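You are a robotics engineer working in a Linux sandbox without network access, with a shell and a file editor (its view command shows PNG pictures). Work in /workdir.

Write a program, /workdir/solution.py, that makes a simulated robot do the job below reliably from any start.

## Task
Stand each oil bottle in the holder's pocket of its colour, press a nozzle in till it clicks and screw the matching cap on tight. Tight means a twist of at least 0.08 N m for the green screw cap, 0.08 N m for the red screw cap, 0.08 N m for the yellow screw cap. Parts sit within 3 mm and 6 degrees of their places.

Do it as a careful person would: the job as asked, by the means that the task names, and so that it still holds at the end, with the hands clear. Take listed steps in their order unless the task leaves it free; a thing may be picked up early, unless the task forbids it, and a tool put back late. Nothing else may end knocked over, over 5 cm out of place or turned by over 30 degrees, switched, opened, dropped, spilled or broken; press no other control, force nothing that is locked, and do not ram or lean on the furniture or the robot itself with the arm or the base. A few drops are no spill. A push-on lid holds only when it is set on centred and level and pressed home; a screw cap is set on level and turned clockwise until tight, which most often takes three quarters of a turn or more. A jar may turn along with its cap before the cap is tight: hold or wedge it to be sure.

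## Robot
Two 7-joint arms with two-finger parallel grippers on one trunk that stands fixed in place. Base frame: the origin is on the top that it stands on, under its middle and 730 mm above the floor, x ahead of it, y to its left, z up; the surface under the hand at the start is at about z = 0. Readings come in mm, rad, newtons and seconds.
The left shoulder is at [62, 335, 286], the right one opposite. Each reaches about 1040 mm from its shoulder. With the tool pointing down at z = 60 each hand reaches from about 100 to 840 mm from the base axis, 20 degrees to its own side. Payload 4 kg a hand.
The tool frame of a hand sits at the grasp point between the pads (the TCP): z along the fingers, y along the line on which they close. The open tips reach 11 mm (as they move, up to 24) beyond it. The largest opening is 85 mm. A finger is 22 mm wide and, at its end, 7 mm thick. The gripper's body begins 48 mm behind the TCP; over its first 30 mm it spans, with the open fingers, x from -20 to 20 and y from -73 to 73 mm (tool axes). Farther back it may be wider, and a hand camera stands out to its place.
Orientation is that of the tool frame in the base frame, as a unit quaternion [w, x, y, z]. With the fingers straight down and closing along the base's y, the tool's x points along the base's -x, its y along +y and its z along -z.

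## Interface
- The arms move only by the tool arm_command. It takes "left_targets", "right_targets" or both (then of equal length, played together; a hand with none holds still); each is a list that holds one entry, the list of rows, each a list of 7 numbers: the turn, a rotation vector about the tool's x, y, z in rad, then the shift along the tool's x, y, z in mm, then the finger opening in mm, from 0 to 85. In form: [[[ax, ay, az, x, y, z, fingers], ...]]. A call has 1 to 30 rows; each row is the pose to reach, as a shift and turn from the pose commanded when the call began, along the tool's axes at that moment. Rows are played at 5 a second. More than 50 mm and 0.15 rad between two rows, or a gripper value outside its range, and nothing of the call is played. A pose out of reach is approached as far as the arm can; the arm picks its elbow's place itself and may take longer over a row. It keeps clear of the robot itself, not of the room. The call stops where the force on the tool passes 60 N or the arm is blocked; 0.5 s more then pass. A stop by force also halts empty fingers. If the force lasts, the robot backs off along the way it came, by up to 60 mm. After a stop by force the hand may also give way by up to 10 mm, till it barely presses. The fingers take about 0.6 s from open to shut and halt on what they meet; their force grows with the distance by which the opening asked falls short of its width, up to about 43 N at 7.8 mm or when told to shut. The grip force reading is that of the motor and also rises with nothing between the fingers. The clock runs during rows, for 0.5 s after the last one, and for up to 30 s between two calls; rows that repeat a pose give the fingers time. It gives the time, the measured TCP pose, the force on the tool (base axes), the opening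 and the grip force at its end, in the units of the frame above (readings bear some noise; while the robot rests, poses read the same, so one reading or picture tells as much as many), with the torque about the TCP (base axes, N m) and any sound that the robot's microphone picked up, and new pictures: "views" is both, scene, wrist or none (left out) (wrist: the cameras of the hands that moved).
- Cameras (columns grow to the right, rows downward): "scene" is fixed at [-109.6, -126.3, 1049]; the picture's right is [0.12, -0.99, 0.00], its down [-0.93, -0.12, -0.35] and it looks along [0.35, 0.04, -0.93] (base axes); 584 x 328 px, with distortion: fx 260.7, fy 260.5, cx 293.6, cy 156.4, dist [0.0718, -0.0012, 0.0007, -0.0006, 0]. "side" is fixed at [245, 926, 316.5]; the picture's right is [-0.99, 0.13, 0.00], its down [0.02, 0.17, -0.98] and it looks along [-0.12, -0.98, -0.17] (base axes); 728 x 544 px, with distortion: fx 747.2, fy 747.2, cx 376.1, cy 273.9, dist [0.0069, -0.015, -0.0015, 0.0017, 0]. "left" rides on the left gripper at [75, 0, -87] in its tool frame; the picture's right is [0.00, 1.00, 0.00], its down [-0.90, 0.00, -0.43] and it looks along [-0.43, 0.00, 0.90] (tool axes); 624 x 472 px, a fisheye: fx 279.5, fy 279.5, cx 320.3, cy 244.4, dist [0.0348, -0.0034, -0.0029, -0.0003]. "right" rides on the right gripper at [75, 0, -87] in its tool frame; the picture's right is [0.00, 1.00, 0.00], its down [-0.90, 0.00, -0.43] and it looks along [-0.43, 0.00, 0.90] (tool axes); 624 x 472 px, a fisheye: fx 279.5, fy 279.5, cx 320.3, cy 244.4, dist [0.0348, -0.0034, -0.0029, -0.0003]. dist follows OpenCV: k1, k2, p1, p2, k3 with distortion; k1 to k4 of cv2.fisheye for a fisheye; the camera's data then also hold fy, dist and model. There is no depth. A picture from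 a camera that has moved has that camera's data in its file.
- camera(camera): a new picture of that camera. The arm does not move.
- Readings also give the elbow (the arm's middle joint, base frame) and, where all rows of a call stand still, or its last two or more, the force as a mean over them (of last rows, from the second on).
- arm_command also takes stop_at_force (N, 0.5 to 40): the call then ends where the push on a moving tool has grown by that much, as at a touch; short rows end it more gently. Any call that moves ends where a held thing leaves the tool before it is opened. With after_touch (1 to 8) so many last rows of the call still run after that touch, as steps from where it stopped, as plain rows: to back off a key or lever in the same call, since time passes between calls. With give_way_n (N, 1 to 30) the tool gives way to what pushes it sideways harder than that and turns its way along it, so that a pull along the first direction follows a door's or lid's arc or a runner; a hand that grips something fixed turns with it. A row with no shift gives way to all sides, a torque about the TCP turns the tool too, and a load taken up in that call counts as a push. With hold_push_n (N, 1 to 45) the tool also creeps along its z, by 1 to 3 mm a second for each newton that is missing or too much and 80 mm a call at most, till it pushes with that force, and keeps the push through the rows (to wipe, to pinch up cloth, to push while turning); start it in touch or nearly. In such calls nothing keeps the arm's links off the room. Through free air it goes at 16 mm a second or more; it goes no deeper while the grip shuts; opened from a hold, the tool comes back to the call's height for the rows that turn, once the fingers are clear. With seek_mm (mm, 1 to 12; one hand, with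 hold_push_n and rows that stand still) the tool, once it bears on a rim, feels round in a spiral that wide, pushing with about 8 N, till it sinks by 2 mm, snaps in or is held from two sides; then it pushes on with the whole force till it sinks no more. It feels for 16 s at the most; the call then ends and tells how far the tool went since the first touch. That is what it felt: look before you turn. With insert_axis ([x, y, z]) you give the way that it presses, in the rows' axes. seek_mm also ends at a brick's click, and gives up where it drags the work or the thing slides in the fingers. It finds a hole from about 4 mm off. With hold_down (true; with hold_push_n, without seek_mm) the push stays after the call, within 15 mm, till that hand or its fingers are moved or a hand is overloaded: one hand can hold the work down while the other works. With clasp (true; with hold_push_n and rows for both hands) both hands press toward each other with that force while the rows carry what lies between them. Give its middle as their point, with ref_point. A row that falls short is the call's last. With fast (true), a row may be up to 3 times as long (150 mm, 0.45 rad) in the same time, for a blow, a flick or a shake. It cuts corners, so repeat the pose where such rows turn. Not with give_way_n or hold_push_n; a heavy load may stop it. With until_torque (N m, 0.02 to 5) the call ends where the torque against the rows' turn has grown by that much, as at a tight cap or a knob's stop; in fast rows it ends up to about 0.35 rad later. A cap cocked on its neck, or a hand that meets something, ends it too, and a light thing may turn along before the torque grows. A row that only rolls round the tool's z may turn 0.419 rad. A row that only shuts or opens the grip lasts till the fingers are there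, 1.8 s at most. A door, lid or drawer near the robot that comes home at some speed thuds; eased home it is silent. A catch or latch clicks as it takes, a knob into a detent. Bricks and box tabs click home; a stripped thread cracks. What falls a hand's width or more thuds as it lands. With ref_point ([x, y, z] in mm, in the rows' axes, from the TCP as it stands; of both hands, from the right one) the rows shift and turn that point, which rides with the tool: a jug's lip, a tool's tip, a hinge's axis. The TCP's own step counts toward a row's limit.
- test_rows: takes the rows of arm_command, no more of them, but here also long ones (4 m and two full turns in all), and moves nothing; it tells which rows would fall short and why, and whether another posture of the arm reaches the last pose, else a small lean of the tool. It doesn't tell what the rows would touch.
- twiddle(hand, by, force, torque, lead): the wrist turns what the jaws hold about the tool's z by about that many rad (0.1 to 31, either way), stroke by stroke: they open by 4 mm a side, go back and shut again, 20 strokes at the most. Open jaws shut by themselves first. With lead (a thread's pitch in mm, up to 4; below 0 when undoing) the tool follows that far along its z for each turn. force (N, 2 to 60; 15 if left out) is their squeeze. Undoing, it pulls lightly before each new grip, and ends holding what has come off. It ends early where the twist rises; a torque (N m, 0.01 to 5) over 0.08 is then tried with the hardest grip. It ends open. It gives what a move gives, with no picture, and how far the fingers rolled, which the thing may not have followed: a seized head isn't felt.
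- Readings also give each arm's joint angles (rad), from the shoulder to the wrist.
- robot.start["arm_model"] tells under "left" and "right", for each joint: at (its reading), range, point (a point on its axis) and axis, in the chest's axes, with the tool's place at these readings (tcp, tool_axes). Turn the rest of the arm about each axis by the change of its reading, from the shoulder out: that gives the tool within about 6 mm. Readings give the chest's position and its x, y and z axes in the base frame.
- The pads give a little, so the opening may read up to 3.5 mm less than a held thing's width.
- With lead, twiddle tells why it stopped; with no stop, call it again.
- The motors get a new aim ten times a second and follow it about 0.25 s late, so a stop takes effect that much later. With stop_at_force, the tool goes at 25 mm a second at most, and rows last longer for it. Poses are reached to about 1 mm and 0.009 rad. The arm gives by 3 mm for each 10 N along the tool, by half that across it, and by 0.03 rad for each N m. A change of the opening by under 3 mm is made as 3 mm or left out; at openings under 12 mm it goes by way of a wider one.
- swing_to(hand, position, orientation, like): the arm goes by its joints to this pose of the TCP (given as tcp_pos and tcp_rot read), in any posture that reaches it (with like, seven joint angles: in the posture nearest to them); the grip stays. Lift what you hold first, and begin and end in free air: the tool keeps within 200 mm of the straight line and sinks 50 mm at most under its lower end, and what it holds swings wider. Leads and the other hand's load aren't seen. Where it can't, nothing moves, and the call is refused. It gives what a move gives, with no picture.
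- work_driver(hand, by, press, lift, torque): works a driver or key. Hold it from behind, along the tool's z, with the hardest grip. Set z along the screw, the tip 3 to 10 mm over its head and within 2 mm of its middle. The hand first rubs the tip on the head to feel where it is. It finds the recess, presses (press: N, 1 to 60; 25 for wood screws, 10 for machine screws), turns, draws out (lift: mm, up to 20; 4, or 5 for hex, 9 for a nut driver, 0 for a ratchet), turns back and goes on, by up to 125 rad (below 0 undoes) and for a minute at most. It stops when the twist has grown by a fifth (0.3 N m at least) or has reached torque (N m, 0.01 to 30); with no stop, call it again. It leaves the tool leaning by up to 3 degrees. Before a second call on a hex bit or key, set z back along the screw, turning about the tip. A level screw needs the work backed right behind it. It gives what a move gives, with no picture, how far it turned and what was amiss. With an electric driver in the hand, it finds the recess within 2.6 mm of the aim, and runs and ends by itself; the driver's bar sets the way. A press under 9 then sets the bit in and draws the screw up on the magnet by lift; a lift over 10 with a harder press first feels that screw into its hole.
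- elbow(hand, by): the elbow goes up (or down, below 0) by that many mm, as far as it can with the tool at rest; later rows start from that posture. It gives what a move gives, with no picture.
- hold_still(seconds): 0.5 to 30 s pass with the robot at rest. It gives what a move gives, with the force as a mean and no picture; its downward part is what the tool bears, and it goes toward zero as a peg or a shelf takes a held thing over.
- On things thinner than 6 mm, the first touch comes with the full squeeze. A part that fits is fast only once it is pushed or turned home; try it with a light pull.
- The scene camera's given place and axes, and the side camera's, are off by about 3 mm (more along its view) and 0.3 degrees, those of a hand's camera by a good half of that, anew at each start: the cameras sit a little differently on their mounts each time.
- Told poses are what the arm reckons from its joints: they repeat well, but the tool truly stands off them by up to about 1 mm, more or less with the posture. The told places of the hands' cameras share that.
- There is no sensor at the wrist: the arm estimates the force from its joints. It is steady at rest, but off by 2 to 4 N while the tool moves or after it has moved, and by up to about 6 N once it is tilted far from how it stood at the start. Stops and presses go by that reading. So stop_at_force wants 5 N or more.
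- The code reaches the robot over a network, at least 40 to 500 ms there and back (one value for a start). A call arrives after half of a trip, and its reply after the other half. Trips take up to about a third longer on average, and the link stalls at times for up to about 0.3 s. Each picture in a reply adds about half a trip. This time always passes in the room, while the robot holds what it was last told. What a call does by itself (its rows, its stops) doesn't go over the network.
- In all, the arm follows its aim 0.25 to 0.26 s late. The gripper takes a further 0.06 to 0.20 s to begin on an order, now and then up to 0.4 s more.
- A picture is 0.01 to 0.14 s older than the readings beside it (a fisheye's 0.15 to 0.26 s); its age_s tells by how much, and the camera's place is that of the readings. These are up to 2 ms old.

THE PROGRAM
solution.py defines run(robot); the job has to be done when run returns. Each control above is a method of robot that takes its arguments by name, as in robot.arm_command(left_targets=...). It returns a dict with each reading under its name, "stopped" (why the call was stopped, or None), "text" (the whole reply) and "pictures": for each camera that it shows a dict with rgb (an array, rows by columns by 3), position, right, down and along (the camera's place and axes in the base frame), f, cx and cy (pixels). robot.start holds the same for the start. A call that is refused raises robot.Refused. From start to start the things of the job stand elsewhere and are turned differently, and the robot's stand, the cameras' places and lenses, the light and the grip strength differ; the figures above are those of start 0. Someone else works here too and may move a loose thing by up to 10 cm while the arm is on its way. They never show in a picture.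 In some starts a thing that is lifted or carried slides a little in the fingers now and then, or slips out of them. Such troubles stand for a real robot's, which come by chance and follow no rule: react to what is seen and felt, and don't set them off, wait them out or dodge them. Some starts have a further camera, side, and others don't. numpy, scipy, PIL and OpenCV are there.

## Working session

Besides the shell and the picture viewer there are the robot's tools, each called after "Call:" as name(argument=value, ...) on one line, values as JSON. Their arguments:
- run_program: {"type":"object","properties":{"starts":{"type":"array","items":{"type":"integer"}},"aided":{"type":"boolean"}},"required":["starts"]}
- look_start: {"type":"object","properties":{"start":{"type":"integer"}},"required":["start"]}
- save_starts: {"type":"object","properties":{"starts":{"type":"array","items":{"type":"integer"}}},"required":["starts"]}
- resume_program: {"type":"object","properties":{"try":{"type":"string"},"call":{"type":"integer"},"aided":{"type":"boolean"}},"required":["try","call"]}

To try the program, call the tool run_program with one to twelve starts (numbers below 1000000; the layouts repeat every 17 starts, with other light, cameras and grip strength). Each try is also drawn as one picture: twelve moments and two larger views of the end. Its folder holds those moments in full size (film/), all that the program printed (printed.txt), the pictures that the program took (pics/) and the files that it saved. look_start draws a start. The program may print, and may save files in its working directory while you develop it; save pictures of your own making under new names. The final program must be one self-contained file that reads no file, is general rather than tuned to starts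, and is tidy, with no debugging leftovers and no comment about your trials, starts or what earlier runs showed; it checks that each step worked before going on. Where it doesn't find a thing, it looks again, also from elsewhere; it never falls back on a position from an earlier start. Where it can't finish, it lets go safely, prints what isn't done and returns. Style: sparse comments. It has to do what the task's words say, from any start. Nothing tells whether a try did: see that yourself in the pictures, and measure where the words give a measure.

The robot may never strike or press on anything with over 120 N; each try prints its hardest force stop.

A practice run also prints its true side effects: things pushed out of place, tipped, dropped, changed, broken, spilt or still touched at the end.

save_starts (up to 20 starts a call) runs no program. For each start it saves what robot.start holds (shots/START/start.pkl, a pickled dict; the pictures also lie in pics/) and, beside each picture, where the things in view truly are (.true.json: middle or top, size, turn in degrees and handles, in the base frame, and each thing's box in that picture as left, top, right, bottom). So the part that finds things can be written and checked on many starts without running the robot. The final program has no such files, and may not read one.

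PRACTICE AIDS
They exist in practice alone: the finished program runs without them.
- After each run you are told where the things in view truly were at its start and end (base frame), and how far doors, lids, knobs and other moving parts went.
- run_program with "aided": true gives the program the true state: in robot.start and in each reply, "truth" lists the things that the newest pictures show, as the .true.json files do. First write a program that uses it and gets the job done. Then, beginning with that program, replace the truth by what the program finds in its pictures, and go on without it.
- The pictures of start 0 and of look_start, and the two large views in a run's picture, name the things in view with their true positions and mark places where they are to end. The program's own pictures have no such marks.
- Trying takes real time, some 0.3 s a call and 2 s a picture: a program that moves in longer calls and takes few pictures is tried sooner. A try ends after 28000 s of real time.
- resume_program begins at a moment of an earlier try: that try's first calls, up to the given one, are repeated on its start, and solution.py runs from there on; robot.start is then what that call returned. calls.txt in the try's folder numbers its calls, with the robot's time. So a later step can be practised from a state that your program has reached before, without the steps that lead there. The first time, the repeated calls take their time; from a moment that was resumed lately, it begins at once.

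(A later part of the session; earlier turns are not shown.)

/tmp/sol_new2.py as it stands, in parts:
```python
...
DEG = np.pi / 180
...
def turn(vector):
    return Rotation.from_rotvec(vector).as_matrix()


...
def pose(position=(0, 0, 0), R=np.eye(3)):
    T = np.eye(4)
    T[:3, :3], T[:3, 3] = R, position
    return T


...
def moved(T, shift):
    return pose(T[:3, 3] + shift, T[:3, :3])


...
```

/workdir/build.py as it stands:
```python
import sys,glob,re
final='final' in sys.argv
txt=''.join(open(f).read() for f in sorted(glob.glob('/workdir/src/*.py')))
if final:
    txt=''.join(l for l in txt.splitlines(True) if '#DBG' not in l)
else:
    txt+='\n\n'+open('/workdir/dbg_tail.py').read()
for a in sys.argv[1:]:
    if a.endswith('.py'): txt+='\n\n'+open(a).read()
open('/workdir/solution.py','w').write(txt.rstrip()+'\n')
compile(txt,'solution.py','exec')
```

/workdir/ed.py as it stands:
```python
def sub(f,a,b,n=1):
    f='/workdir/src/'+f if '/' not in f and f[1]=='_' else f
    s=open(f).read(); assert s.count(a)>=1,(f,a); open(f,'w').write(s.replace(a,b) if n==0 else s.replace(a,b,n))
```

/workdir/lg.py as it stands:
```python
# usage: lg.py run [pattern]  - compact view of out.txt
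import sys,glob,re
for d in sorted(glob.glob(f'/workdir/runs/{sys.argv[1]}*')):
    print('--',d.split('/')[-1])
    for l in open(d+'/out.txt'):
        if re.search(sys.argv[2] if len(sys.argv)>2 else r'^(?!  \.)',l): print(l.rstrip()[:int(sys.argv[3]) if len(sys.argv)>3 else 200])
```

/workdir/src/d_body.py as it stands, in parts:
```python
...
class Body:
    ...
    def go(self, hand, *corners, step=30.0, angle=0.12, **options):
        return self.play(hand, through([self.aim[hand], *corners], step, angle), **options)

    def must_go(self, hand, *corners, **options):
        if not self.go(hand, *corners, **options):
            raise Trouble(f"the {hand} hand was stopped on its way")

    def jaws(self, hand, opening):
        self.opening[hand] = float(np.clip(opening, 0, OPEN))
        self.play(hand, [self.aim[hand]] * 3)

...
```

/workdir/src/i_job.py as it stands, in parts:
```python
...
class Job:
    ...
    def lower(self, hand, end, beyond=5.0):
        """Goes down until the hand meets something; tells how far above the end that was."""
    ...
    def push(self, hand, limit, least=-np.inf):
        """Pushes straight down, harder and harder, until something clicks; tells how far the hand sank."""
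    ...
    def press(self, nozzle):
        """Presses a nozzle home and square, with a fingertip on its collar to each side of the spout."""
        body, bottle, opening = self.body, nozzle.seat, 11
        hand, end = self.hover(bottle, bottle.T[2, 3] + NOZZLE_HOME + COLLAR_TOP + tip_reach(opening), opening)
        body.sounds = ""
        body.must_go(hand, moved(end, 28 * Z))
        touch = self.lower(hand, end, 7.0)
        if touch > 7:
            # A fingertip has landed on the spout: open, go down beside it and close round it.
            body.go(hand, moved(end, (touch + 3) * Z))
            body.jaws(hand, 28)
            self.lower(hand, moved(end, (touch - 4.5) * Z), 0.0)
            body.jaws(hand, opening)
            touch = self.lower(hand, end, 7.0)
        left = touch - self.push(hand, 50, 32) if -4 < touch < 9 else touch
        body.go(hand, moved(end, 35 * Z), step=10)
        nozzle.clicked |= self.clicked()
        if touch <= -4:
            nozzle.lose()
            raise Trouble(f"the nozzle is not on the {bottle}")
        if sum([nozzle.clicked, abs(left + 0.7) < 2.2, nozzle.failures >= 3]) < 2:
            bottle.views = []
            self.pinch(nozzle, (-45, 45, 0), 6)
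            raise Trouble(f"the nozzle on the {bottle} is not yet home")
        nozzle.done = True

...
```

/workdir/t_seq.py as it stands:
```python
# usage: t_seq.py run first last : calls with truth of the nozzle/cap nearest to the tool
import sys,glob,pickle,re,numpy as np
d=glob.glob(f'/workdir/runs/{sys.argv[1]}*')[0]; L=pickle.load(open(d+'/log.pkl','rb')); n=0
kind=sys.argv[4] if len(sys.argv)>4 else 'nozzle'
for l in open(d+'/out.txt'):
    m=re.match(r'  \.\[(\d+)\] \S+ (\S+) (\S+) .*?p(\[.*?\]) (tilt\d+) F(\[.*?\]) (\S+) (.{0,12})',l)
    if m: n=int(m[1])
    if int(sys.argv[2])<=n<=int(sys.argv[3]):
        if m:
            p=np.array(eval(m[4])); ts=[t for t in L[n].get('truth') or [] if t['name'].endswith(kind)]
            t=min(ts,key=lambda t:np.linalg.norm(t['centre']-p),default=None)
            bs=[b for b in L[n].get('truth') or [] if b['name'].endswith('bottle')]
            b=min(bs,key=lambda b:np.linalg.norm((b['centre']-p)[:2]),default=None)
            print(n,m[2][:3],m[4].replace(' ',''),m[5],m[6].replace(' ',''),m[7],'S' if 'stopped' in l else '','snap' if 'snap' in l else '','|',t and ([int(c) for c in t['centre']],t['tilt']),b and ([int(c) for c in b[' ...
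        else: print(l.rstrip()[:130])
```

```bash
cd /workdir && python3 - <<'E'
from ed import sub
sub('i_job.py', '''        body.must_go(hand, moved(end, 28 * Z))
        touch = self.lower(hand, end, 7.0)
        if touch > 7:
            # A fingertip has landed on the spout: open, go down beside it and close round it.
            body.go(hand, moved(end, (touch + 3) * Z))
            body.jaws(hand, 28)
            self.lower(hand, moved(end, (touch - 4.5) * Z), 0.0)
            body.jaws(hand, opening)
            touch = self.lower(hand, end, 7.0)
        left = touch - self.push(hand, 50, 32) if -4 < touch < 9 else touch
        body.go(hand, moved(end, 35 * Z), step=10)
''', '''        # Where a fingertip lands on a leaning spout, the hand turns until the spout passes between the fingers.
        for angle in (0, 90, 45, -45):
            goal = end @ pose(R=turn(angle * DEG * Z))
            body.must_go(hand, pose(moved(end, 28 * Z)[:3, 3], body.aim[hand][:3, :3]), moved(goal, 28 * Z))
            touch = self.lower(hand, goal, 7.0)
            if touch < 7.5:
                break
        left = touch - self.push(hand, 46, 32) if -4 < touch < 9 else touch
        body.go(hand, moved(goal, 35 * Z), step=10)
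''')
E
cat src/d_body.py; python3 build.py exp_seat.py
```

```text
# ---------------------------------------------------------------- moving

def slab(top):
    return Solid(pose((0, 0, top - 500)), (3000, 3000, 500), 0.0)


def downward(yaw=0.0):
    """Tool pointing down, with the camera on the side opposite to yaw."""
    return turn(yaw * Z) @ np.diag([-1.0, 1.0, -1.0])


class Body:
    """The robot: its readings, and moves that keep track of the commanded poses."""

    def __init__(self, robot):
        self.robot, self.reading = robot, robot.start
        self.arms = {hand: Arm(hand, robot.start) for hand in HANDS}
        self.aim = {hand: self.tool(hand) for hand in HANDS}
        self.opening = {hand: min(self.width(hand), OPEN) for hand in HANDS}
        self.parks = {hand: self.park_posture(arm) for hand, arm in self.arms.items()}
        self.random, self.sounds = np.random.default_rng(0), ""

    @staticmethod
    def park_posture(arm):
        T = pose(arm.shoulder + (235, arm.side * 200, 120), downward(arm.side * 100 * DEG))
        return arm.follow(arm.solve(T[None], 0.0)[0], [T])[0]

    def tool(self, hand):
        w, *v = self.reading[hand + "_tcp_rot"]
        return pose(self.reading[hand + "_tcp_pos"], Rotation.from_quat([*v, w]).as_matrix())

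    def joints(self, hand):
        return np.array(self.reading[hand + "_joint angles"])

    def width(self, hand):
        return self.reading[hand + "_gripper_width"]

    def force(self, hand):
        return np.array(self.reading[hand + "_force"])

    def call(self, name, **arguments):
        try:
            reply = getattr(self.robot, name)(**arguments)
        except self.robot.Refused as refusal:
            raise Trouble(f"{name} was refused: {refusal}") from None
        self.reading = {**self.reading, **reply}
        self.sounds += str(reply.get("heard", ""))
        dbg_call(self, name, arguments, reply)  #DBG
        return reply

    def rows(self, hand, poses):
        steps = inverse(self.aim[hand]) @ poses
        rows = np.c_[turn_vector(steps[:, :3, :3]), steps[:, :3, 3], np.full(len(steps), self.opening[hand])]
        return {hand + "_targets": [rows.tolist()]}

    def play(self, hand, poses, **options):
        """Goes through the poses; tells whether the last one was reached without a stop."""
        poses = np.array(poses)
        while len(poses):
            reach = length(turn_vector(self.aim[hand][:3, :3].T @ poses[:30, :3, :3]))
            count = int(np.argmax(reach > 2.8)) or 30
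            part, poses = poses[:count], poses[count:]
            reply = self.call("arm_command", **self.rows(hand, part), **options)
            if reply["stopped"] or "out of reach" in reply["text"]:
                self.aim[hand] = self.tool(hand)
                return False
            self.aim[hand] = part[-1]
        return True

    def go(self, hand, *corners, step=30.0, angle=0.12, **options):
        return self.play(hand, through([self.aim[hand], *corners], step, angle), **options)

    def must_go(self, hand, *corners, **options):
        if not self.go(hand, *corners, **options):
            raise Trouble(f"the {hand} hand was stopped on its way")

    def jaws(self, hand, opening):
        self.opening[hand] = float(np.clip(opening, 0, OPEN))
        self.play(hand, [self.aim[hand]] * 3)

    def can_follow(self, hand, poses):
        """Asks the robot whether it would reach these poses, one after another."""
        poses = poses[np.unique(np.linspace(0, len(poses) - 1, 30).round().astype(int))]
        try:
            text = self.robot.test_rows(**self.rows(hand, poses))["text"]
            dbg("test_rows", text[:400]) if "every row is in reach" not in text else 0  #DBG
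            return "every row is in reach" in text
        except self.robot.Refused:
            return False

    def own_solids(self, hand, parked=False):
        """What of the robot this hand's arm must avoid: (for the hand, for the links)."""
        other = other_hand(hand)
        q = self.parks[other] if parked else self.joints(other)
        rest = MAST + self.arms[other].column + self.arms[other].link_solids(q, OPEN)
        return rest + self.arms[hand].column, rest

    def swing_gap(self, hand, q, solids):
        arm = self.arms[hand]
        for_hand, for_links = self.own_solids(hand)
        gap = hand_clearance(arm.forward(q)[0], hand_balls(self.opening[hand]), solids + for_hand)
        return np.minimum(gap, arm.link_clearance(q, solids + for_links))

    def route(self, hand, goal, solids, margin):
        """Postures between which straight joint moves stay clear, from a lazily checked random road map, or None."""
        arm, start = self.arms[hand], self.joints(hand)
        margin = min(margin, *(self.swing_gap(hand, np.array([start, goal]), solids) - 2))

        def clear(a, b):
            return self.swing_gap(hand, np.linspace(a, b, int(np.abs(b - a).max() / 0.04) + 2), solids).min() > margin

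        if clear(start, goal):
            return [start, goal]
        nodes = []
        for q in np.linspace(start, goal, 5):
            T = arm.forward(q[None])[0][0]
            for shift in ((0, 0, 70), (0, 0, 160), (90, 0, 90), (150, 0, 220), (0, 0, 280)):
                lifted = arm.follow(q, between(T, moved(T, shift), 60))
                nodes += [] if lifted is None else [lifted[-1]]
            nodes += [np.append(self.parks[hand][:6], q[6]), *(q + self.random.normal(0, 0.35, (12, 7)))]
        nodes = np.array(nodes)
        nodes = nodes[(arm.slack(nodes) > 0.05) & (arm.forward(nodes)[0][:, 2, 2] < -0.3)]
        nodes = np.vstack([start, goal, nodes[self.swing_gap(hand, nodes, solids) > margin + 5]])
        steps = np.abs(nodes[:, None] - nodes)
        cost = steps.max(-1) + 0.3 * steps[..., :6].sum(-1) + 0.4
        passed = set()
        for _ in range(400):
            total, before = dijkstra(cost, indices=0, return_predecessors=True)
            if np.isinf(total[1]):
                break
            path = [1]
            while path[0]:
                path.insert(0, before[path[0]])
            for edge in zip(path, path[1:]):
                if edge not in passed and not clear(*nodes[list(edge)]):
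                    cost[edge] = cost[edge[::-1]] = 0
                    break
                passed.add(edge)
            else:
                return list(nodes[path])

    def swing(self, hand, goal, solids):
        """Takes the arm to a posture, in swings short enough to run as they were checked."""
        arm = self.arms[hand]
        route = next(filter(None, (self.route(hand, goal, solids, margin) for margin in np.linspace(22, 12, 8))), None)
        if route is None:
            raise Trouble(f"no clear way for the {hand} arm")
        for a, b in zip(route, route[1:]):
            for q in np.linspace(a, b, int(np.abs(b - a)[:6].max() / 0.9) + 2)[1:]:
                T = arm.forward(q[None])[0][0]
                *v, w = Rotation.from_matrix(T[:3, :3]).as_quat().tolist()
                reply = self.call("swing_to", hand=hand, position=T[:3, 3].tolist(), orientation=[w, *v],
                                  like=q.tolist())
                arrived = not reply["stopped"] and apart(self.tool(hand), T)[0] < 4
                self.aim[hand] = T if arrived else self.tool(hand)
                if not arrived:
                    raise Trouble(f"the {hand} arm was stopped in a swing")

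    def park(self, hand, solids):
        q = self.parks[hand]
        distance, angle = apart(self.tool(hand), self.arms[hand].forward(q[None])[0][0])
        if distance > 10 or angle > 0.1 or np.abs(self.joints(hand) - q).max() > 0.7:
            self.swing(hand, q, solids)
```

Call:
resume_program(try="026_start102", call=156, aided=true)

```text
start 102: the program ran to its end; ended at 333 s after 22 calls; force stops 0; side effects: ho sesame nozzle is still touched; picture: runs/031_start102/film.png
truly, at the start (base frame, mm): amla oil bottle middle [332.0, 322.0, 59.0], turned 144.0 degrees; hibiscus oil bottle middle [184.0, 268.0, 59.0], turned -3.0 degrees; sesame oil bottle middle [296.0, 65.0, 59.0], turned 18.0 degrees; white nozzle middle [63.0, -244.0, 9.0], turned 95.0 degrees; green screw cap middle [52.0, -82.0, 14.0], turned -163.0 degrees; white nozzle middle [85.0, 61.0, 9.0], turned 142.0 degrees; red screw cap middle [377.0, -260.0, 14.0], turned 72.0 degrees; white nozzle middle [182.0, -147.0, 9.0], turned 169.0 degrees; yellow screw cap middle [87.0, -176.0, 14.0], turned -114.0 degrees; leaflet middle [453.0, -2.0, 133.0], turned -95.0 degrees; nozzle stand middle [255.0, -235.0, 7.0], turned -90.0 degrees; spare carton middle [300.0, -550.0, 100.0], turned -83.0 degrees
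truly, at the end (base frame, mm): amla oil bottle middle [212.0, 116.0, 104.0], turned 91.0 degrees; hibiscus oil bottle middle [209.0, 30.0, 67.0], turned -90.0 degrees; sesame oil bottle middle [210.0, -55.0, 67.0], turned 89.0 degrees; white nozzle middle [63.0, -244.0, 9.0], turned 95.0 degrees; green screw cap middle [52.0, -82.0, 14.0], turned -163.0 degrees; white nozzle middle [85.0, 61.0, 9.0], turned 142.0 degrees; red screw cap middle [377.0, -260.0, 14.0], turned 72.0 degrees; white nozzle middle [212.0, 118.0, 169.0], turned 45.0 degrees; yellow screw cap middle [87.0, -176.0, 14.0], turned -114.0 degrees; leaflet middle [453.0, -2.0, 133.0], turned -95.0 degrees; spare carton middle [300.0, -550.0, 100.0], turned -83.0 degrees; nozzle stand middle [255.0, -235.0, 7.0], turned -90.0 degrees
done True True | real 29
```

```bash
cd /workdir; python3 t_seq.py 031_start102 0 60 nozzle 2>&1 | tail -40; grep -n "spout passes" solution.py src/i_job.py; ls runs/031_start102 runs/031_start102/film
```

```text
3 swi [209.7,116.4,225.1] tilt0 [0.5,1.1,0.2] w11.2/0.1   | ([212, 117, 135], 11) ([210, 116, 67], 0)
4 arm [209.6,116.5,225.0] tilt0 [0.4,1.0,0.3] w45.2/0.0   | ([212, 117, 135], 11) ([210, 116, 67], 0)
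7 arm [209.6,116.5,225.0] tilt0 [0.5,1.2,0.2] w11.2/0.0   | ([212, 117, 135], 11) ([210, 116, 67], 0)
8 arm [209.9,116.0,188.5] tilt0 [0.0,-0.2,1.5] w11.2/0.1   | ([212, 117, 135], 11) ([210, 116, 67], 0)
9 arm [210.3,116.1,171.0] tilt0 [0.9,0.7,1.5] w11.2/0.1 S  | ([212, 117, 135], 11) ([210, 115, 67], 0)
10 arm [210.9,115.7,171.1] tilt0 [1.0,0.9,0.6] w11.2/0.0 S  | ([212, 117, 135], 12) ([210, 116, 67], 0)
  # lower 9.8
11 arm [209.0,116.3,188.9] tilt0 [0.1,0.1,-0.9] w11.2/0.1   | ([212, 117, 135], 12) ([210, 116, 67], 0)
12 arm [209.3,116.3,164.1] tilt0 [0.1,-0.2,2.0] w11.2/0.3 S  | ([211, 118, 135], 12) ([210, 116, 67], 0)
  # lower 2.8
13 arm [209.6,115.9,163.8] tilt0 [-0.2,-0.2,5.6] w11.2/0.1   | ([212, 117, 135], 12) ([210, 116, 67], 0)
14 arm [209.3,115.5,163.7] tilt0 [0.9,0.4,11.3] w11.2/0.1   | ([211, 117, 135], 11) ([210, 116, 67], 0)
15 arm [209.5,115.5,163.6] tilt0 [-1.7,-0.9,16.4] w11.2/0.1   | ([212, 117, 135], 12) ([210, 116, 67], 0)
16 arm [209.4,115.5,163.5] tilt0 [-0.4,0.5,21.6] w11.2/0.1   | ([212, 117, 135], 11) ([210, 116, 67], 0)
17 arm [209.3,115.6,163.4] tilt1 [-1.3,0.0,27.0] w11.2/0.7   | ([212, 117, 135], 11) ([210, 116, 67], 0)
18 arm [209.6,115.4,163.2] tilt1 [-3.7,0.3,32.3] w11.6/1.4   | ([212, 117, 135], 11) ([210, 116, 67], 0)
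19 arm [209.2,114.9,159.8] tilt1 [-3.9,-3.3,28.9] w12.3/18.8  snap | ([212, 117, 133], 8) ([211, 116, 67], 1)
20 arm [209.1,114.8,159.7] tilt1 [-4.6,-2.6,34.8] w12.3/19.1   | ([212, 117, 133], 8) ([211, 116, 67], 1)
21 arm [208.8,115.2,159.9] tilt0 [-0.4,-0.2,2.5] w12.7/18.1   | ([211, 118, 133], 8) ([211, 116, 67], 1)
  # push 4.4 True
22 arm [209.7,115.8,196.8] tilt0 [0.6,0.2,-1.2] w12.7/17.9   | ([212, 118, 170], 8) ([212, 116, 104], 1)
done True True
solution.py:1893:        # Where a fingertip lands on a leaning spout, the hand turns until the spout passes between the fingers.
src/i_job.py:300:        # Where a fingertip lands on a leaning spout, the hand turns until the spout passes between the fingers.
runs/031_start102:
calls.txt
film
film.png
log.pkl
out.txt
pics
printed.txt
solution.py

runs/031_start102/film:
00_298s.png
01_298s.png
02_301s.png
03_301s.png
04_301s.png
05_301s.png
06_319s.png
07_319s.png
08_319s.png
09_319s.png
10_333s.png
11_333s.png
```

```bash
cd /workdir && python3 - <<'E'
from ed import sub
sub('i_job.py', '''        left = touch - self.push(hand, 46, 32) if -4 < touch < 9 else touch
        body.go(hand, moved(goal, 35 * Z), step=10)
''', '''        left = touch - self.push(hand, 46, 32) if -4 < touch < 9 else touch
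        wedged = body.reading[hand + "_gripper_force"] > 10
        if wedged:
            body.jaws(hand, 30)
        body.go(hand, moved(goal, 35 * Z), step=10)
''')
sub('i_job.py', '''        if sum([nozzle.clicked, abs(left + 0.7) < 2.2, nozzle.failures >= 3]) < 2:
''', '''        if sum([nozzle.clicked, abs(left + 0.7) < 2.2 and not wedged, nozzle.failures >= 3]) < 2:
''')
E
python3 build.py exp_seat.py
```

```text
(no output)
```

Call:
resume_program(try="026_start102", call=156, aided=true)

```text
start 102: the program ran to its end; ended at 395 s after 60 calls; force stops 0; side effects: none; picture: runs/032_start102/film.png
truly, at the start (base frame, mm): amla oil bottle middle [332.0, 322.0, 59.0], turned 144.0 degrees; hibiscus oil bottle middle [184.0, 268.0, 59.0], turned -3.0 degrees; sesame oil bottle middle [296.0, 65.0, 59.0], turned 18.0 degrees; white nozzle middle [63.0, -244.0, 9.0], turned 95.0 degrees; green screw cap middle [52.0, -82.0, 14.0], turned -163.0 degrees; white nozzle middle [85.0, 61.0, 9.0], turned 142.0 degrees; red screw cap middle [377.0, -260.0, 14.0], turned 72.0 degrees; white nozzle middle [182.0, -147.0, 9.0], turned 169.0 degrees; yellow screw cap middle [87.0, -176.0, 14.0], turned -114.0 degrees; leaflet middle [453.0, -2.0, 133.0], turned -95.0 degrees; nozzle stand middle [255.0, -235.0, 7.0], turned -90.0 degrees; spare carton middle [300.0, -550.0, 100.0], turned -83.0 degrees
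truly, at the end (base frame, mm): amla oil bottle middle [210.0, 115.0, 67.0], turned 91.0 degrees; hibiscus oil bottle middle [209.0, 30.0, 67.0], turned -90.0 degrees; sesame oil bottle middle [210.0, -55.0, 67.0], turned 89.0 degrees; white nozzle middle [63.0, -244.0, 9.0], turned 95.0 degrees; green screw cap middle [52.0, -82.0, 14.0], turned -163.0 degrees; white nozzle middle [85.0, 61.0, 9.0], turned 142.0 degrees; red screw cap middle [377.0, -260.0, 14.0], turned 72.0 degrees; white nozzle middle [210.0, 115.0, 132.0], turned 46.0 degrees; yellow screw cap middle [87.0, -176.0, 14.0], turned -114.0 degrees; leaflet middle [453.0, -2.0, 133.0], turned -95.0 degrees; spare carton middle [300.0, -550.0, 100.0], turned -83.0 degrees; nozzle stand middle [255.0, -235.0, 7.0], turned -90.0 degrees
the nozzle on the green bottle is not yet home | done True True | real 76
```

```bash
cd /workdir && python3 t_seq.py 032_start102 18 62 nozzle 2>&1 | cut -c1-120 | tail -48; cat replay.py; ls runs/026_start114; python3 lg.py 026_start114 | tail -40
```

```text
18 arm [209.6,115.4,163.2] tilt1 [-3.7,0.3,32.3] w11.6/1.4   | ([212, 117, 135], 11) ([210, 116, 67], 0)
19 arm [209.2,114.9,159.8] tilt1 [-3.9,-3.3,28.9] w12.3/18.8  snap | ([212, 117, 133], 8) ([211, 116, 67], 1)
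20 arm [209.1,114.8,159.7] tilt1 [-4.6,-2.6,34.8] w12.3/19.1   | ([212, 117, 133], 8) ([211, 116, 67], 1)
21 arm [208.8,115.2,159.9] tilt0 [-0.4,-0.2,2.5] w12.7/18.1   | ([211, 118, 133], 8) ([211, 116, 67], 1)
  # push 4.4 True
22 arm [209.0,115.1,159.9] tilt0 [0.1,-0.7,0.8] w29.6/0.1   | ([210, 117, 133], 8) ([210, 115, 67], 0)
23 arm [209.4,115.2,196.8] tilt0 [1.0,0.4,-0.2] w29.6/0.1   | ([210, 117, 133], 8) ([210, 115, 67], 0)
24 swi [210.0,116.5,226.0] tilt0 [0.8,0.5,-0.6] w29.6/0.0   | ([210, 117, 133], 8) ([210, 115, 67], 0)
25 arm [209.9,116.6,225.9] tilt0 [0.7,0.5,-0.6] w44.9/0.0   | ([210, 117, 133], 8) ([210, 115, 67], 0)
28 arm [209.9,116.6,225.9] tilt0 [0.8,0.7,-0.6] w44.9/0.0   | ([210, 117, 133], 8) ([210, 115, 67], 0)
29 arm [209.3,116.0,187.3] tilt0 [0.5,-0.7,1.9] w44.9/0.1   | ([210, 117, 133], 8) ([210, 115, 67], 0)
30 arm [210.2,115.8,155.3] tilt0 [1.6,-0.6,1.6] w44.9/0.0   | ([210, 117, 133], 8) ([210, 115, 67], 0)
  # lower -0.2
31 arm [209.4,115.7,155.5] tilt0 [0.8,-0.1,0.6] w44.9/0.0   | ([210, 117, 133], 8) ([210, 115, 67], 0)
32 arm [210.1,116.0,155.2] tilt0 [0.5,-0.1,0.7] w17.9/40.9   | ([209, 116, 133], 8) ([210, 115, 67], 0)
33 arm [210.1,116.0,155.2] tilt0 [0.8,0.0,0.7] w38.4/0.1   | ([210, 117, 133], 8) ([210, 115, 67], 0)
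  # pinch 17.9
34 arm [209.9,116.2,155.1] tilt0 [0.7,0.4,-0.2] w38.4/0.0   | ([210, 117, 133], 8) ([210, 115, 67], 0)
35 arm [209.8,116.3,155.0] tilt0 [0.5,0.5,-0.2] w17.9/40.3   | ([211, 116, 133], 8) ([211, 115, 67], 1)
36 arm [209.8,116.3,155.0] tilt0 [0.9,0.2,-0.3] w38.4/0.1   | ([210, 117, 133], 8) ([210, 115, 67], 0)
  # pinch 17.9
37 arm [210.2,115.9,156.1] tilt0 [0.4,-0.1,-0.4] w38.4/0.1   | ([210, 117, 133], 8) ([210, 115, 67], 0)
38 arm [210.1,116.1,155.4] tilt0 [0.7,0.0,0.1] w17.9/40.9   | ([210, 117, 133], 8) ([210, 115, 67], 0)
39 arm [210.1,116.1,155.3] tilt0 [0.5,0.1,0.4] w38.4/0.0   | ([210, 117, 133], 8) ([210, 115, 67], 0)
  # pinch 17.9
the nozzle on the green bottle is not yet home
40 arm [209.6,116.4,203.2] tilt0 [0.4,-0.3,-0.5] w38.4/0.1   | ([210, 117, 133], 8) ([210, 115, 67], 0)
41 swi [209.4,116.7,225.5] tilt0 [-0.8,0.3,-1.1] w38.4/0.0   | ([210, 117, 133], 8) ([210, 115, 67], 0)
42 arm [209.4,116.8,225.3] tilt0 [-0.8,0.3,-1.4] w45.6/0.1   | ([210, 117, 133], 8) ([210, 115, 67], 0)
45 arm [209.4,116.8,225.3] tilt0 [-0.5,0.3,-1.1] w10.4/0.1   | ([210, 117, 133], 8) ([210, 115, 67], 0)
46 arm [209.9,116.0,189.4] tilt0 [0.1,0.1,0.7] w10.4/0.0   | ([210, 117, 133], 8) ([210, 115, 67], 0)
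47 arm [210.0,115.6,161.5] tilt0 [0.1,0.5,1.8] w10.4/0.1 S  | ([210, 116, 133], 7) ([210, 115, 67], 0)
  # lower 0.2
48 arm [210.2,115.6,161.2] tilt0 [-0.2,0.9,6.3] w10.4/0.1   | ([210, 116, 133], 7) ([210, 115, 67], 0)
49 arm [210.5,115.5,160.9] tilt0 [-0.6,0.7,10.9] w10.4/0.0   | ([210, 116, 133], 6) ([210, 115, 67], 0)
50 arm [210.2,114.5,160.0] tilt0 [0.1,0.8,15.2] w10.4/0.2   | ([210, 116, 132], 2) ([210, 115, 67], 0)
51 arm [210.3,114.4,159.8] tilt0 [0.1,0.7,18.6] w10.4/0.3   | ([210, 115, 132], 1) ([210, 115, 67], 0)
52 arm [210.5,114.3,159.4] tilt1 [-0.9,0.2,24.0] w10.8/0.0   | ([210, 115, 132], 1) ([210, 115, 67], 0)
53 arm [210.6,114.2,159.3] tilt1 [-1.1,-0.4,28.9] w10.8/1.6   | ([210, 115, 132], 0) ([210, 115, 67], 0)
54 arm [210.6,114.4,159.3] tilt1 [-0.1,-2.4,33.3] w10.8/2.0   | ([210, 115, 132], 0) ([210, 115, 67], 0)
55 arm [210.6,114.4,159.2] tilt1 [-0.4,-1.4,38.8] w11.2/2.3   | ([210, 115, 132], 0) ([210, 115, 67], 0)
56 arm [210.7,114.5,159.2] tilt1 [-1.1,-1.5,46.5] w11.2/3.1   | ([210, 115, 132], 0) ([210, 115, 67], 0)
57 arm [210.6,114.6,159.1] tilt1 [0.2,-1.5,51.1] w11.2/2.9   | ([210, 115, 132], 0) ([210, 115, 67], 0)
58 arm [210.7,114.6,159.8] tilt0 [0.1,0.0,2.5] w10.8/0.9   | ([210, 116, 132], 0) ([210, 116, 67], 0)
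  # push 2.4 False
59 arm [210.6,116.3,196.6] tilt0 [-0.6,0.6,-0.3] w10.4/0.1   | ([210, 115, 132], 0) ([210, 115, 67], 0)
done True True
# usage: replay.py run [hook.py] - runs the run's own solution.py against its logged replies
import sys,glob,re,os,numpy as np,dv
run=glob.glob(f'/workdir/runs/{sys.argv[1]}*')[0]; L=dv.load(sys.argv[1])
G={'__name__':'sol'}; exec(compile(open(os.environ.get('SOL',run+'/solution.py')).read(),'sol','exec'),G)
calls=[l.split()[3] for l in open(run+'/calls.txt')]
bad={}; n=0; line={}
for l in open(run+'/out.txt'):
    m=re.match(r'  \.\[(\d+)\]',l)
    if m: n=int(m[1]); line[n]=l
    if l.startswith('  # test_rows'): bad[n]=bad.get(n,0)+1
class R:
    class Refused(Exception): pass
    start=dict(L[0]); k=0; last=0
    def __getattr__(s,name):
        def f(**a):
            if name=='test_rows':
                if bad.get(R.last,0): bad[R.last]-=1; return {'text':'no'}
                return {'text':'every row is in reach'}
            if R.k+1>=len(L) or R.k>=STOP: os._exit(0)
            if L[R.k+1]['call']!=name:
                if name=='swing_to': raise R.Refused('replay')
                print('DIVERGED',R.k,name,flush=True); os._exit(1)
            if name=='swing_to' and 'DIFF' in os.environ and np.abs(np.subtract(a['position'],L[R.k+1][a['hand']+'_tcp_pos'])).max()>4: print('DIFFERS',R.k,flush=True); os._exit(1)
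            R.k+=1; r=dict(L[R.k]); r['text']='out of reach' if 'out of reach' in line.get(R.k,'') else ''; r['heard']=r.get('heard','') if 'heard' in line.get(R.k,'') else ''
            if r['hand'] and name!='camera': R.last=R.k
            return r
        return f
STOP=10**9
G['dbg_call']=lambda *a:None; G['dbg']=lambda *a:None; G['dbg_slide']=lambda *a:None; G['dbg_end']=lambda j:None; G['dbg_begin']=lambda j:G.__setitem__('JOB',j)
G['R']=R; G['L']=L; np.set_printoptions(suppress=True,precision=1,linewidth=200)
if len(sys.argv)>2: exec(open(sys.argv[2]).read(),G); STOP=G.get('STOP',STOP)
G['run'](R())
calls.txt
film
film.png
log.pkl
out.txt
pics
printed.txt
solution.py
  # found yellow bottle [385.7 284.4  13.4] [-0.03  1.    0.  ] 0.66 2.0
no way to take the yellow bottle; trying again
  # found yellow bottle [386.1 284.4  13.4] [-0.04  1.    0.  ] 0.81 2.0
  # ===== white nozzle left to green bottle tilts 20 70
  # close white nozzle 0.97 1.0 [1.2 0.1 0. ] [1.5 0.3 0. ]
  # width 17.7 18.0
  # off nozzle 0.0 0.0
  # hand white nozzle - TRUE [ 0.4 -0.6  0.1] tilt 1 (expected 0)
  # lower 5.6
  # push 3.1 False
  # lower 2.9
  # push 4.7 True
  # ===== white nozzle right to red bottle tilts 20 70
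  # close white nozzle 0.94 1.0 [0.1 0.1 0. ] [1.2 0.2 0. ]
  # width 18.0 18.0
  # off nozzle 1.0 -1.0
  # hand white nozzle - TRUE [ 1.  -0.6 -0.4] tilt 0 (expected 0)
  # lower 5.9
  # push 2.9 False
  # lower 3.2
  # push 5.1 True
  # ===== green cap right to green bottle tilts 40 50
  # close green cap 0.91 1.0 [-0.4 -0.2  0. ] [-1. -0.  0.]
  # width 28.1 28.0
  # off cap -1.0 0.0
  # hand green cap - TRUE [ 1.1  1.1 -1.1] tilt 0 (expected 0)
  # lower -1.8
  # lower -0.2
  # pinch 28.1
  # lower -0.3
  # ===== red cap right to red bottle tilts 20 70
  # close red cap 0.9 1.0 [-0.1 -0.1  0. ] [ 0.4 -0.   0. ]
  # width 28.1 28.0
  # off cap 1.0 1.0
  # hand red cap - TRUE [-0.1 -0.4  0.2] tilt 0 (expected 0)
  # lower -0.1
  # lower -0.2
  # pinch 27.3
  # lower -0.4
Not done: the yellow bottle is not in its pocket; the yellow bottle has no nozzle clicked in; the yellow bottle has no cap screwed tight
```

```bash
cd /workdir && grep -n "yellow bottle\|=====" runs/026_start114/out.txt | head -40; grep -n -B12 -A12 "yellow bottle slipped" runs/026_start114/out.txt | cut -c1-200 | head -70
```

```text
9:  # found yellow bottle [277.1 309.9  59. ] [0. 0. 1.] 0.9 1.0
26:  # ===== white nozzle right to None tilts 16 16
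42:  # ===== green bottle right to white holder tilts 0 0
58:  # ===== red bottle right to white holder tilts 0 0
74:  # ===== yellow bottle right to white holder tilts 0 0
79:  # close yellow bottle 0.8 1.0 [-0.1  0.4  0. ] [-0.3  0.6  0. ]
86:the yellow bottle slipped out of the right hand; trying again
93:  # found yellow bottle [384.9 283.3  13.4] [-0.04  1.    0.  ] 0.72 1.8
94:no way to take the yellow bottle; trying again
100:  # found yellow bottle [385.  282.7  13.4] [-0.04  1.    0.  ] 0.78 2.0
101:no way to take the yellow bottle; trying again
108:  # found yellow bottle [385.1 283.5  13.4] [-0.04  1.    0.  ] 0.62 2.0
109:no way to take the yellow bottle; trying again
113:  # found yellow bottle [385.7 284.4  13.4] [-0.03  1.    0.  ] 0.66 2.0
114:no way to take the yellow bottle; trying again
118:  # found yellow bottle [386.1 284.4  13.4] [-0.04  1.    0.  ] 0.81 2.0
119:  # ===== white nozzle left to green bottle tilts 20 70
171:  # ===== white nozzle right to red bottle tilts 20 70
219:  # ===== green cap right to green bottle tilts 40 50
254:  # ===== red cap right to red bottle tilts 20 70
291:Not done: the yellow bottle is not in its pocket; the yellow bottle has no nozzle clicked in; the yellow bottle has no cap screwed tight
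74-  # ===== yellow bottle right to white holder tilts 0 0
75-  .[73] t150.6 arm_command right  p[208.9, 129.0, 203.2] tilt0 F[0.2, -0.9, -1.6] w40.3/0.0  
76-  .[74] t152.7 swing_to right  p[258.7, 232.1, 209.8] tilt2 F[0.1, -1.4, 0.6] w40.3/0.0 dq 0.02  
77-  .[75] t154.8 swing_to right  p[276.1, 308.8, 206.3] tilt0 F[-1.5, -2.9, 0.5] w40.3/0.1 dq 0.02  
78-  .[78] t157.7 arm_command right  p[275.3, 309.6, 158.2] tilt0 F[0.3, -2.6, 0.6] w46.4/0.0  
79-  # close yellow bottle 0.8 1.0 [-0.1  0.4  0. ] [-0.3  0.6  0. ]
80-  .[81] t160.2 arm_command right  p[275.7, 310.3, 157.8] tilt0 F[0.2, -1.7, -0.2] w46.4/0.0  
81-  .[82] t163.6 arm_command right {'stop_at_force': 8} p[275.3, 310.2, 87.9] tilt0 F[-0.4, -1.4, 2.1] w46.4/0.0  
82-  .[83] t165.2 arm_command right  p[275.3, 310.1, 87.8] tilt0 F[-0.9, -1.4, 1.8] w28.1/18.1  
83-  # width 28.1 28.0
84-  .[84] t166.2 arm_command right  p[275.7, 310.4, 103.1] tilt0 F[0.2, -2.1, -1.6] w28.1/18.6  
85-  .[85] t169.2 arm_command right  p[381.8, 137.3, 167.9] tilt0 F[-1.1, -0.2, 0.2] w24.9/0.0 stopped in row 13 (right hand): the held thing left the tool; the comm 
86:the yellow bottle slipped out of the right hand; trying again
87-  .[87] t173.9 arm_command right  p[381.5, 137.0, 203.8] tilt0 F[0.4, 0.8, -0.9] w24.9/0.0  
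88-  .[90] t180.4 swing_to right  p[507.5, -272.2, 328.5] tilt0 F[0.4, 1.0, 0.4] w24.9/0.0 dq 0.03  
89-  .[91] t183.5 swing_to right  p[294.4, -529.8, 406.0] tilt0 F[1.8, -0.4, -0.7] w24.9/0.1 dq 0.13  
90-  .[94] t189.7 arm_command right  p[294.9, -529.6, 405.8] tilt0 F[1.8, -0.8, -0.5] w85.3/0.2  
91-  .[95] t192.9 swing_to right  p[517.1, -252.4, 360.7] tilt1 F[0.1, 0.1, 0.6] w85.3/0.1 dq 0.02  
92-  .[96] t195.6 swing_to right  p[369.3, 180.4, 259.8] tilt0 F[-0.9, -0.4, -1.4] w85.3/0.0 dq 0.07  
93-  # found yellow bottle [384.9 283.3  13.4] [-0.04  1.    0.  ] 0.72 1.8
94-no way to take the yellow bottle; trying again
95-  .[101] t207.7 swing_to right  p[518.3, -256.7, 360.7] tilt0 F[0.5, 3.1, 0.1] w85.3/0.0 dq 0.03  
96-  .[102] t210.6 swing_to right  p[295.1, -530.1, 405.4] tilt0 F[1.7, 0.1, -0.5] w85.3/0.1 dq 0.15  
97-  .[105] t217.6 swing_to right  p[503.0, -323.9, 396.3] tilt2 F[-0.4, -1.9, 1.8] w85.3/0.0 dq 0.03  
98-  .[106] t220.0 swing_to right  p[485.2, 39.4, 343.6] tilt2 F[-1.7, -1.1, 1.1] w85.3/0.1 dq 0.03  
```

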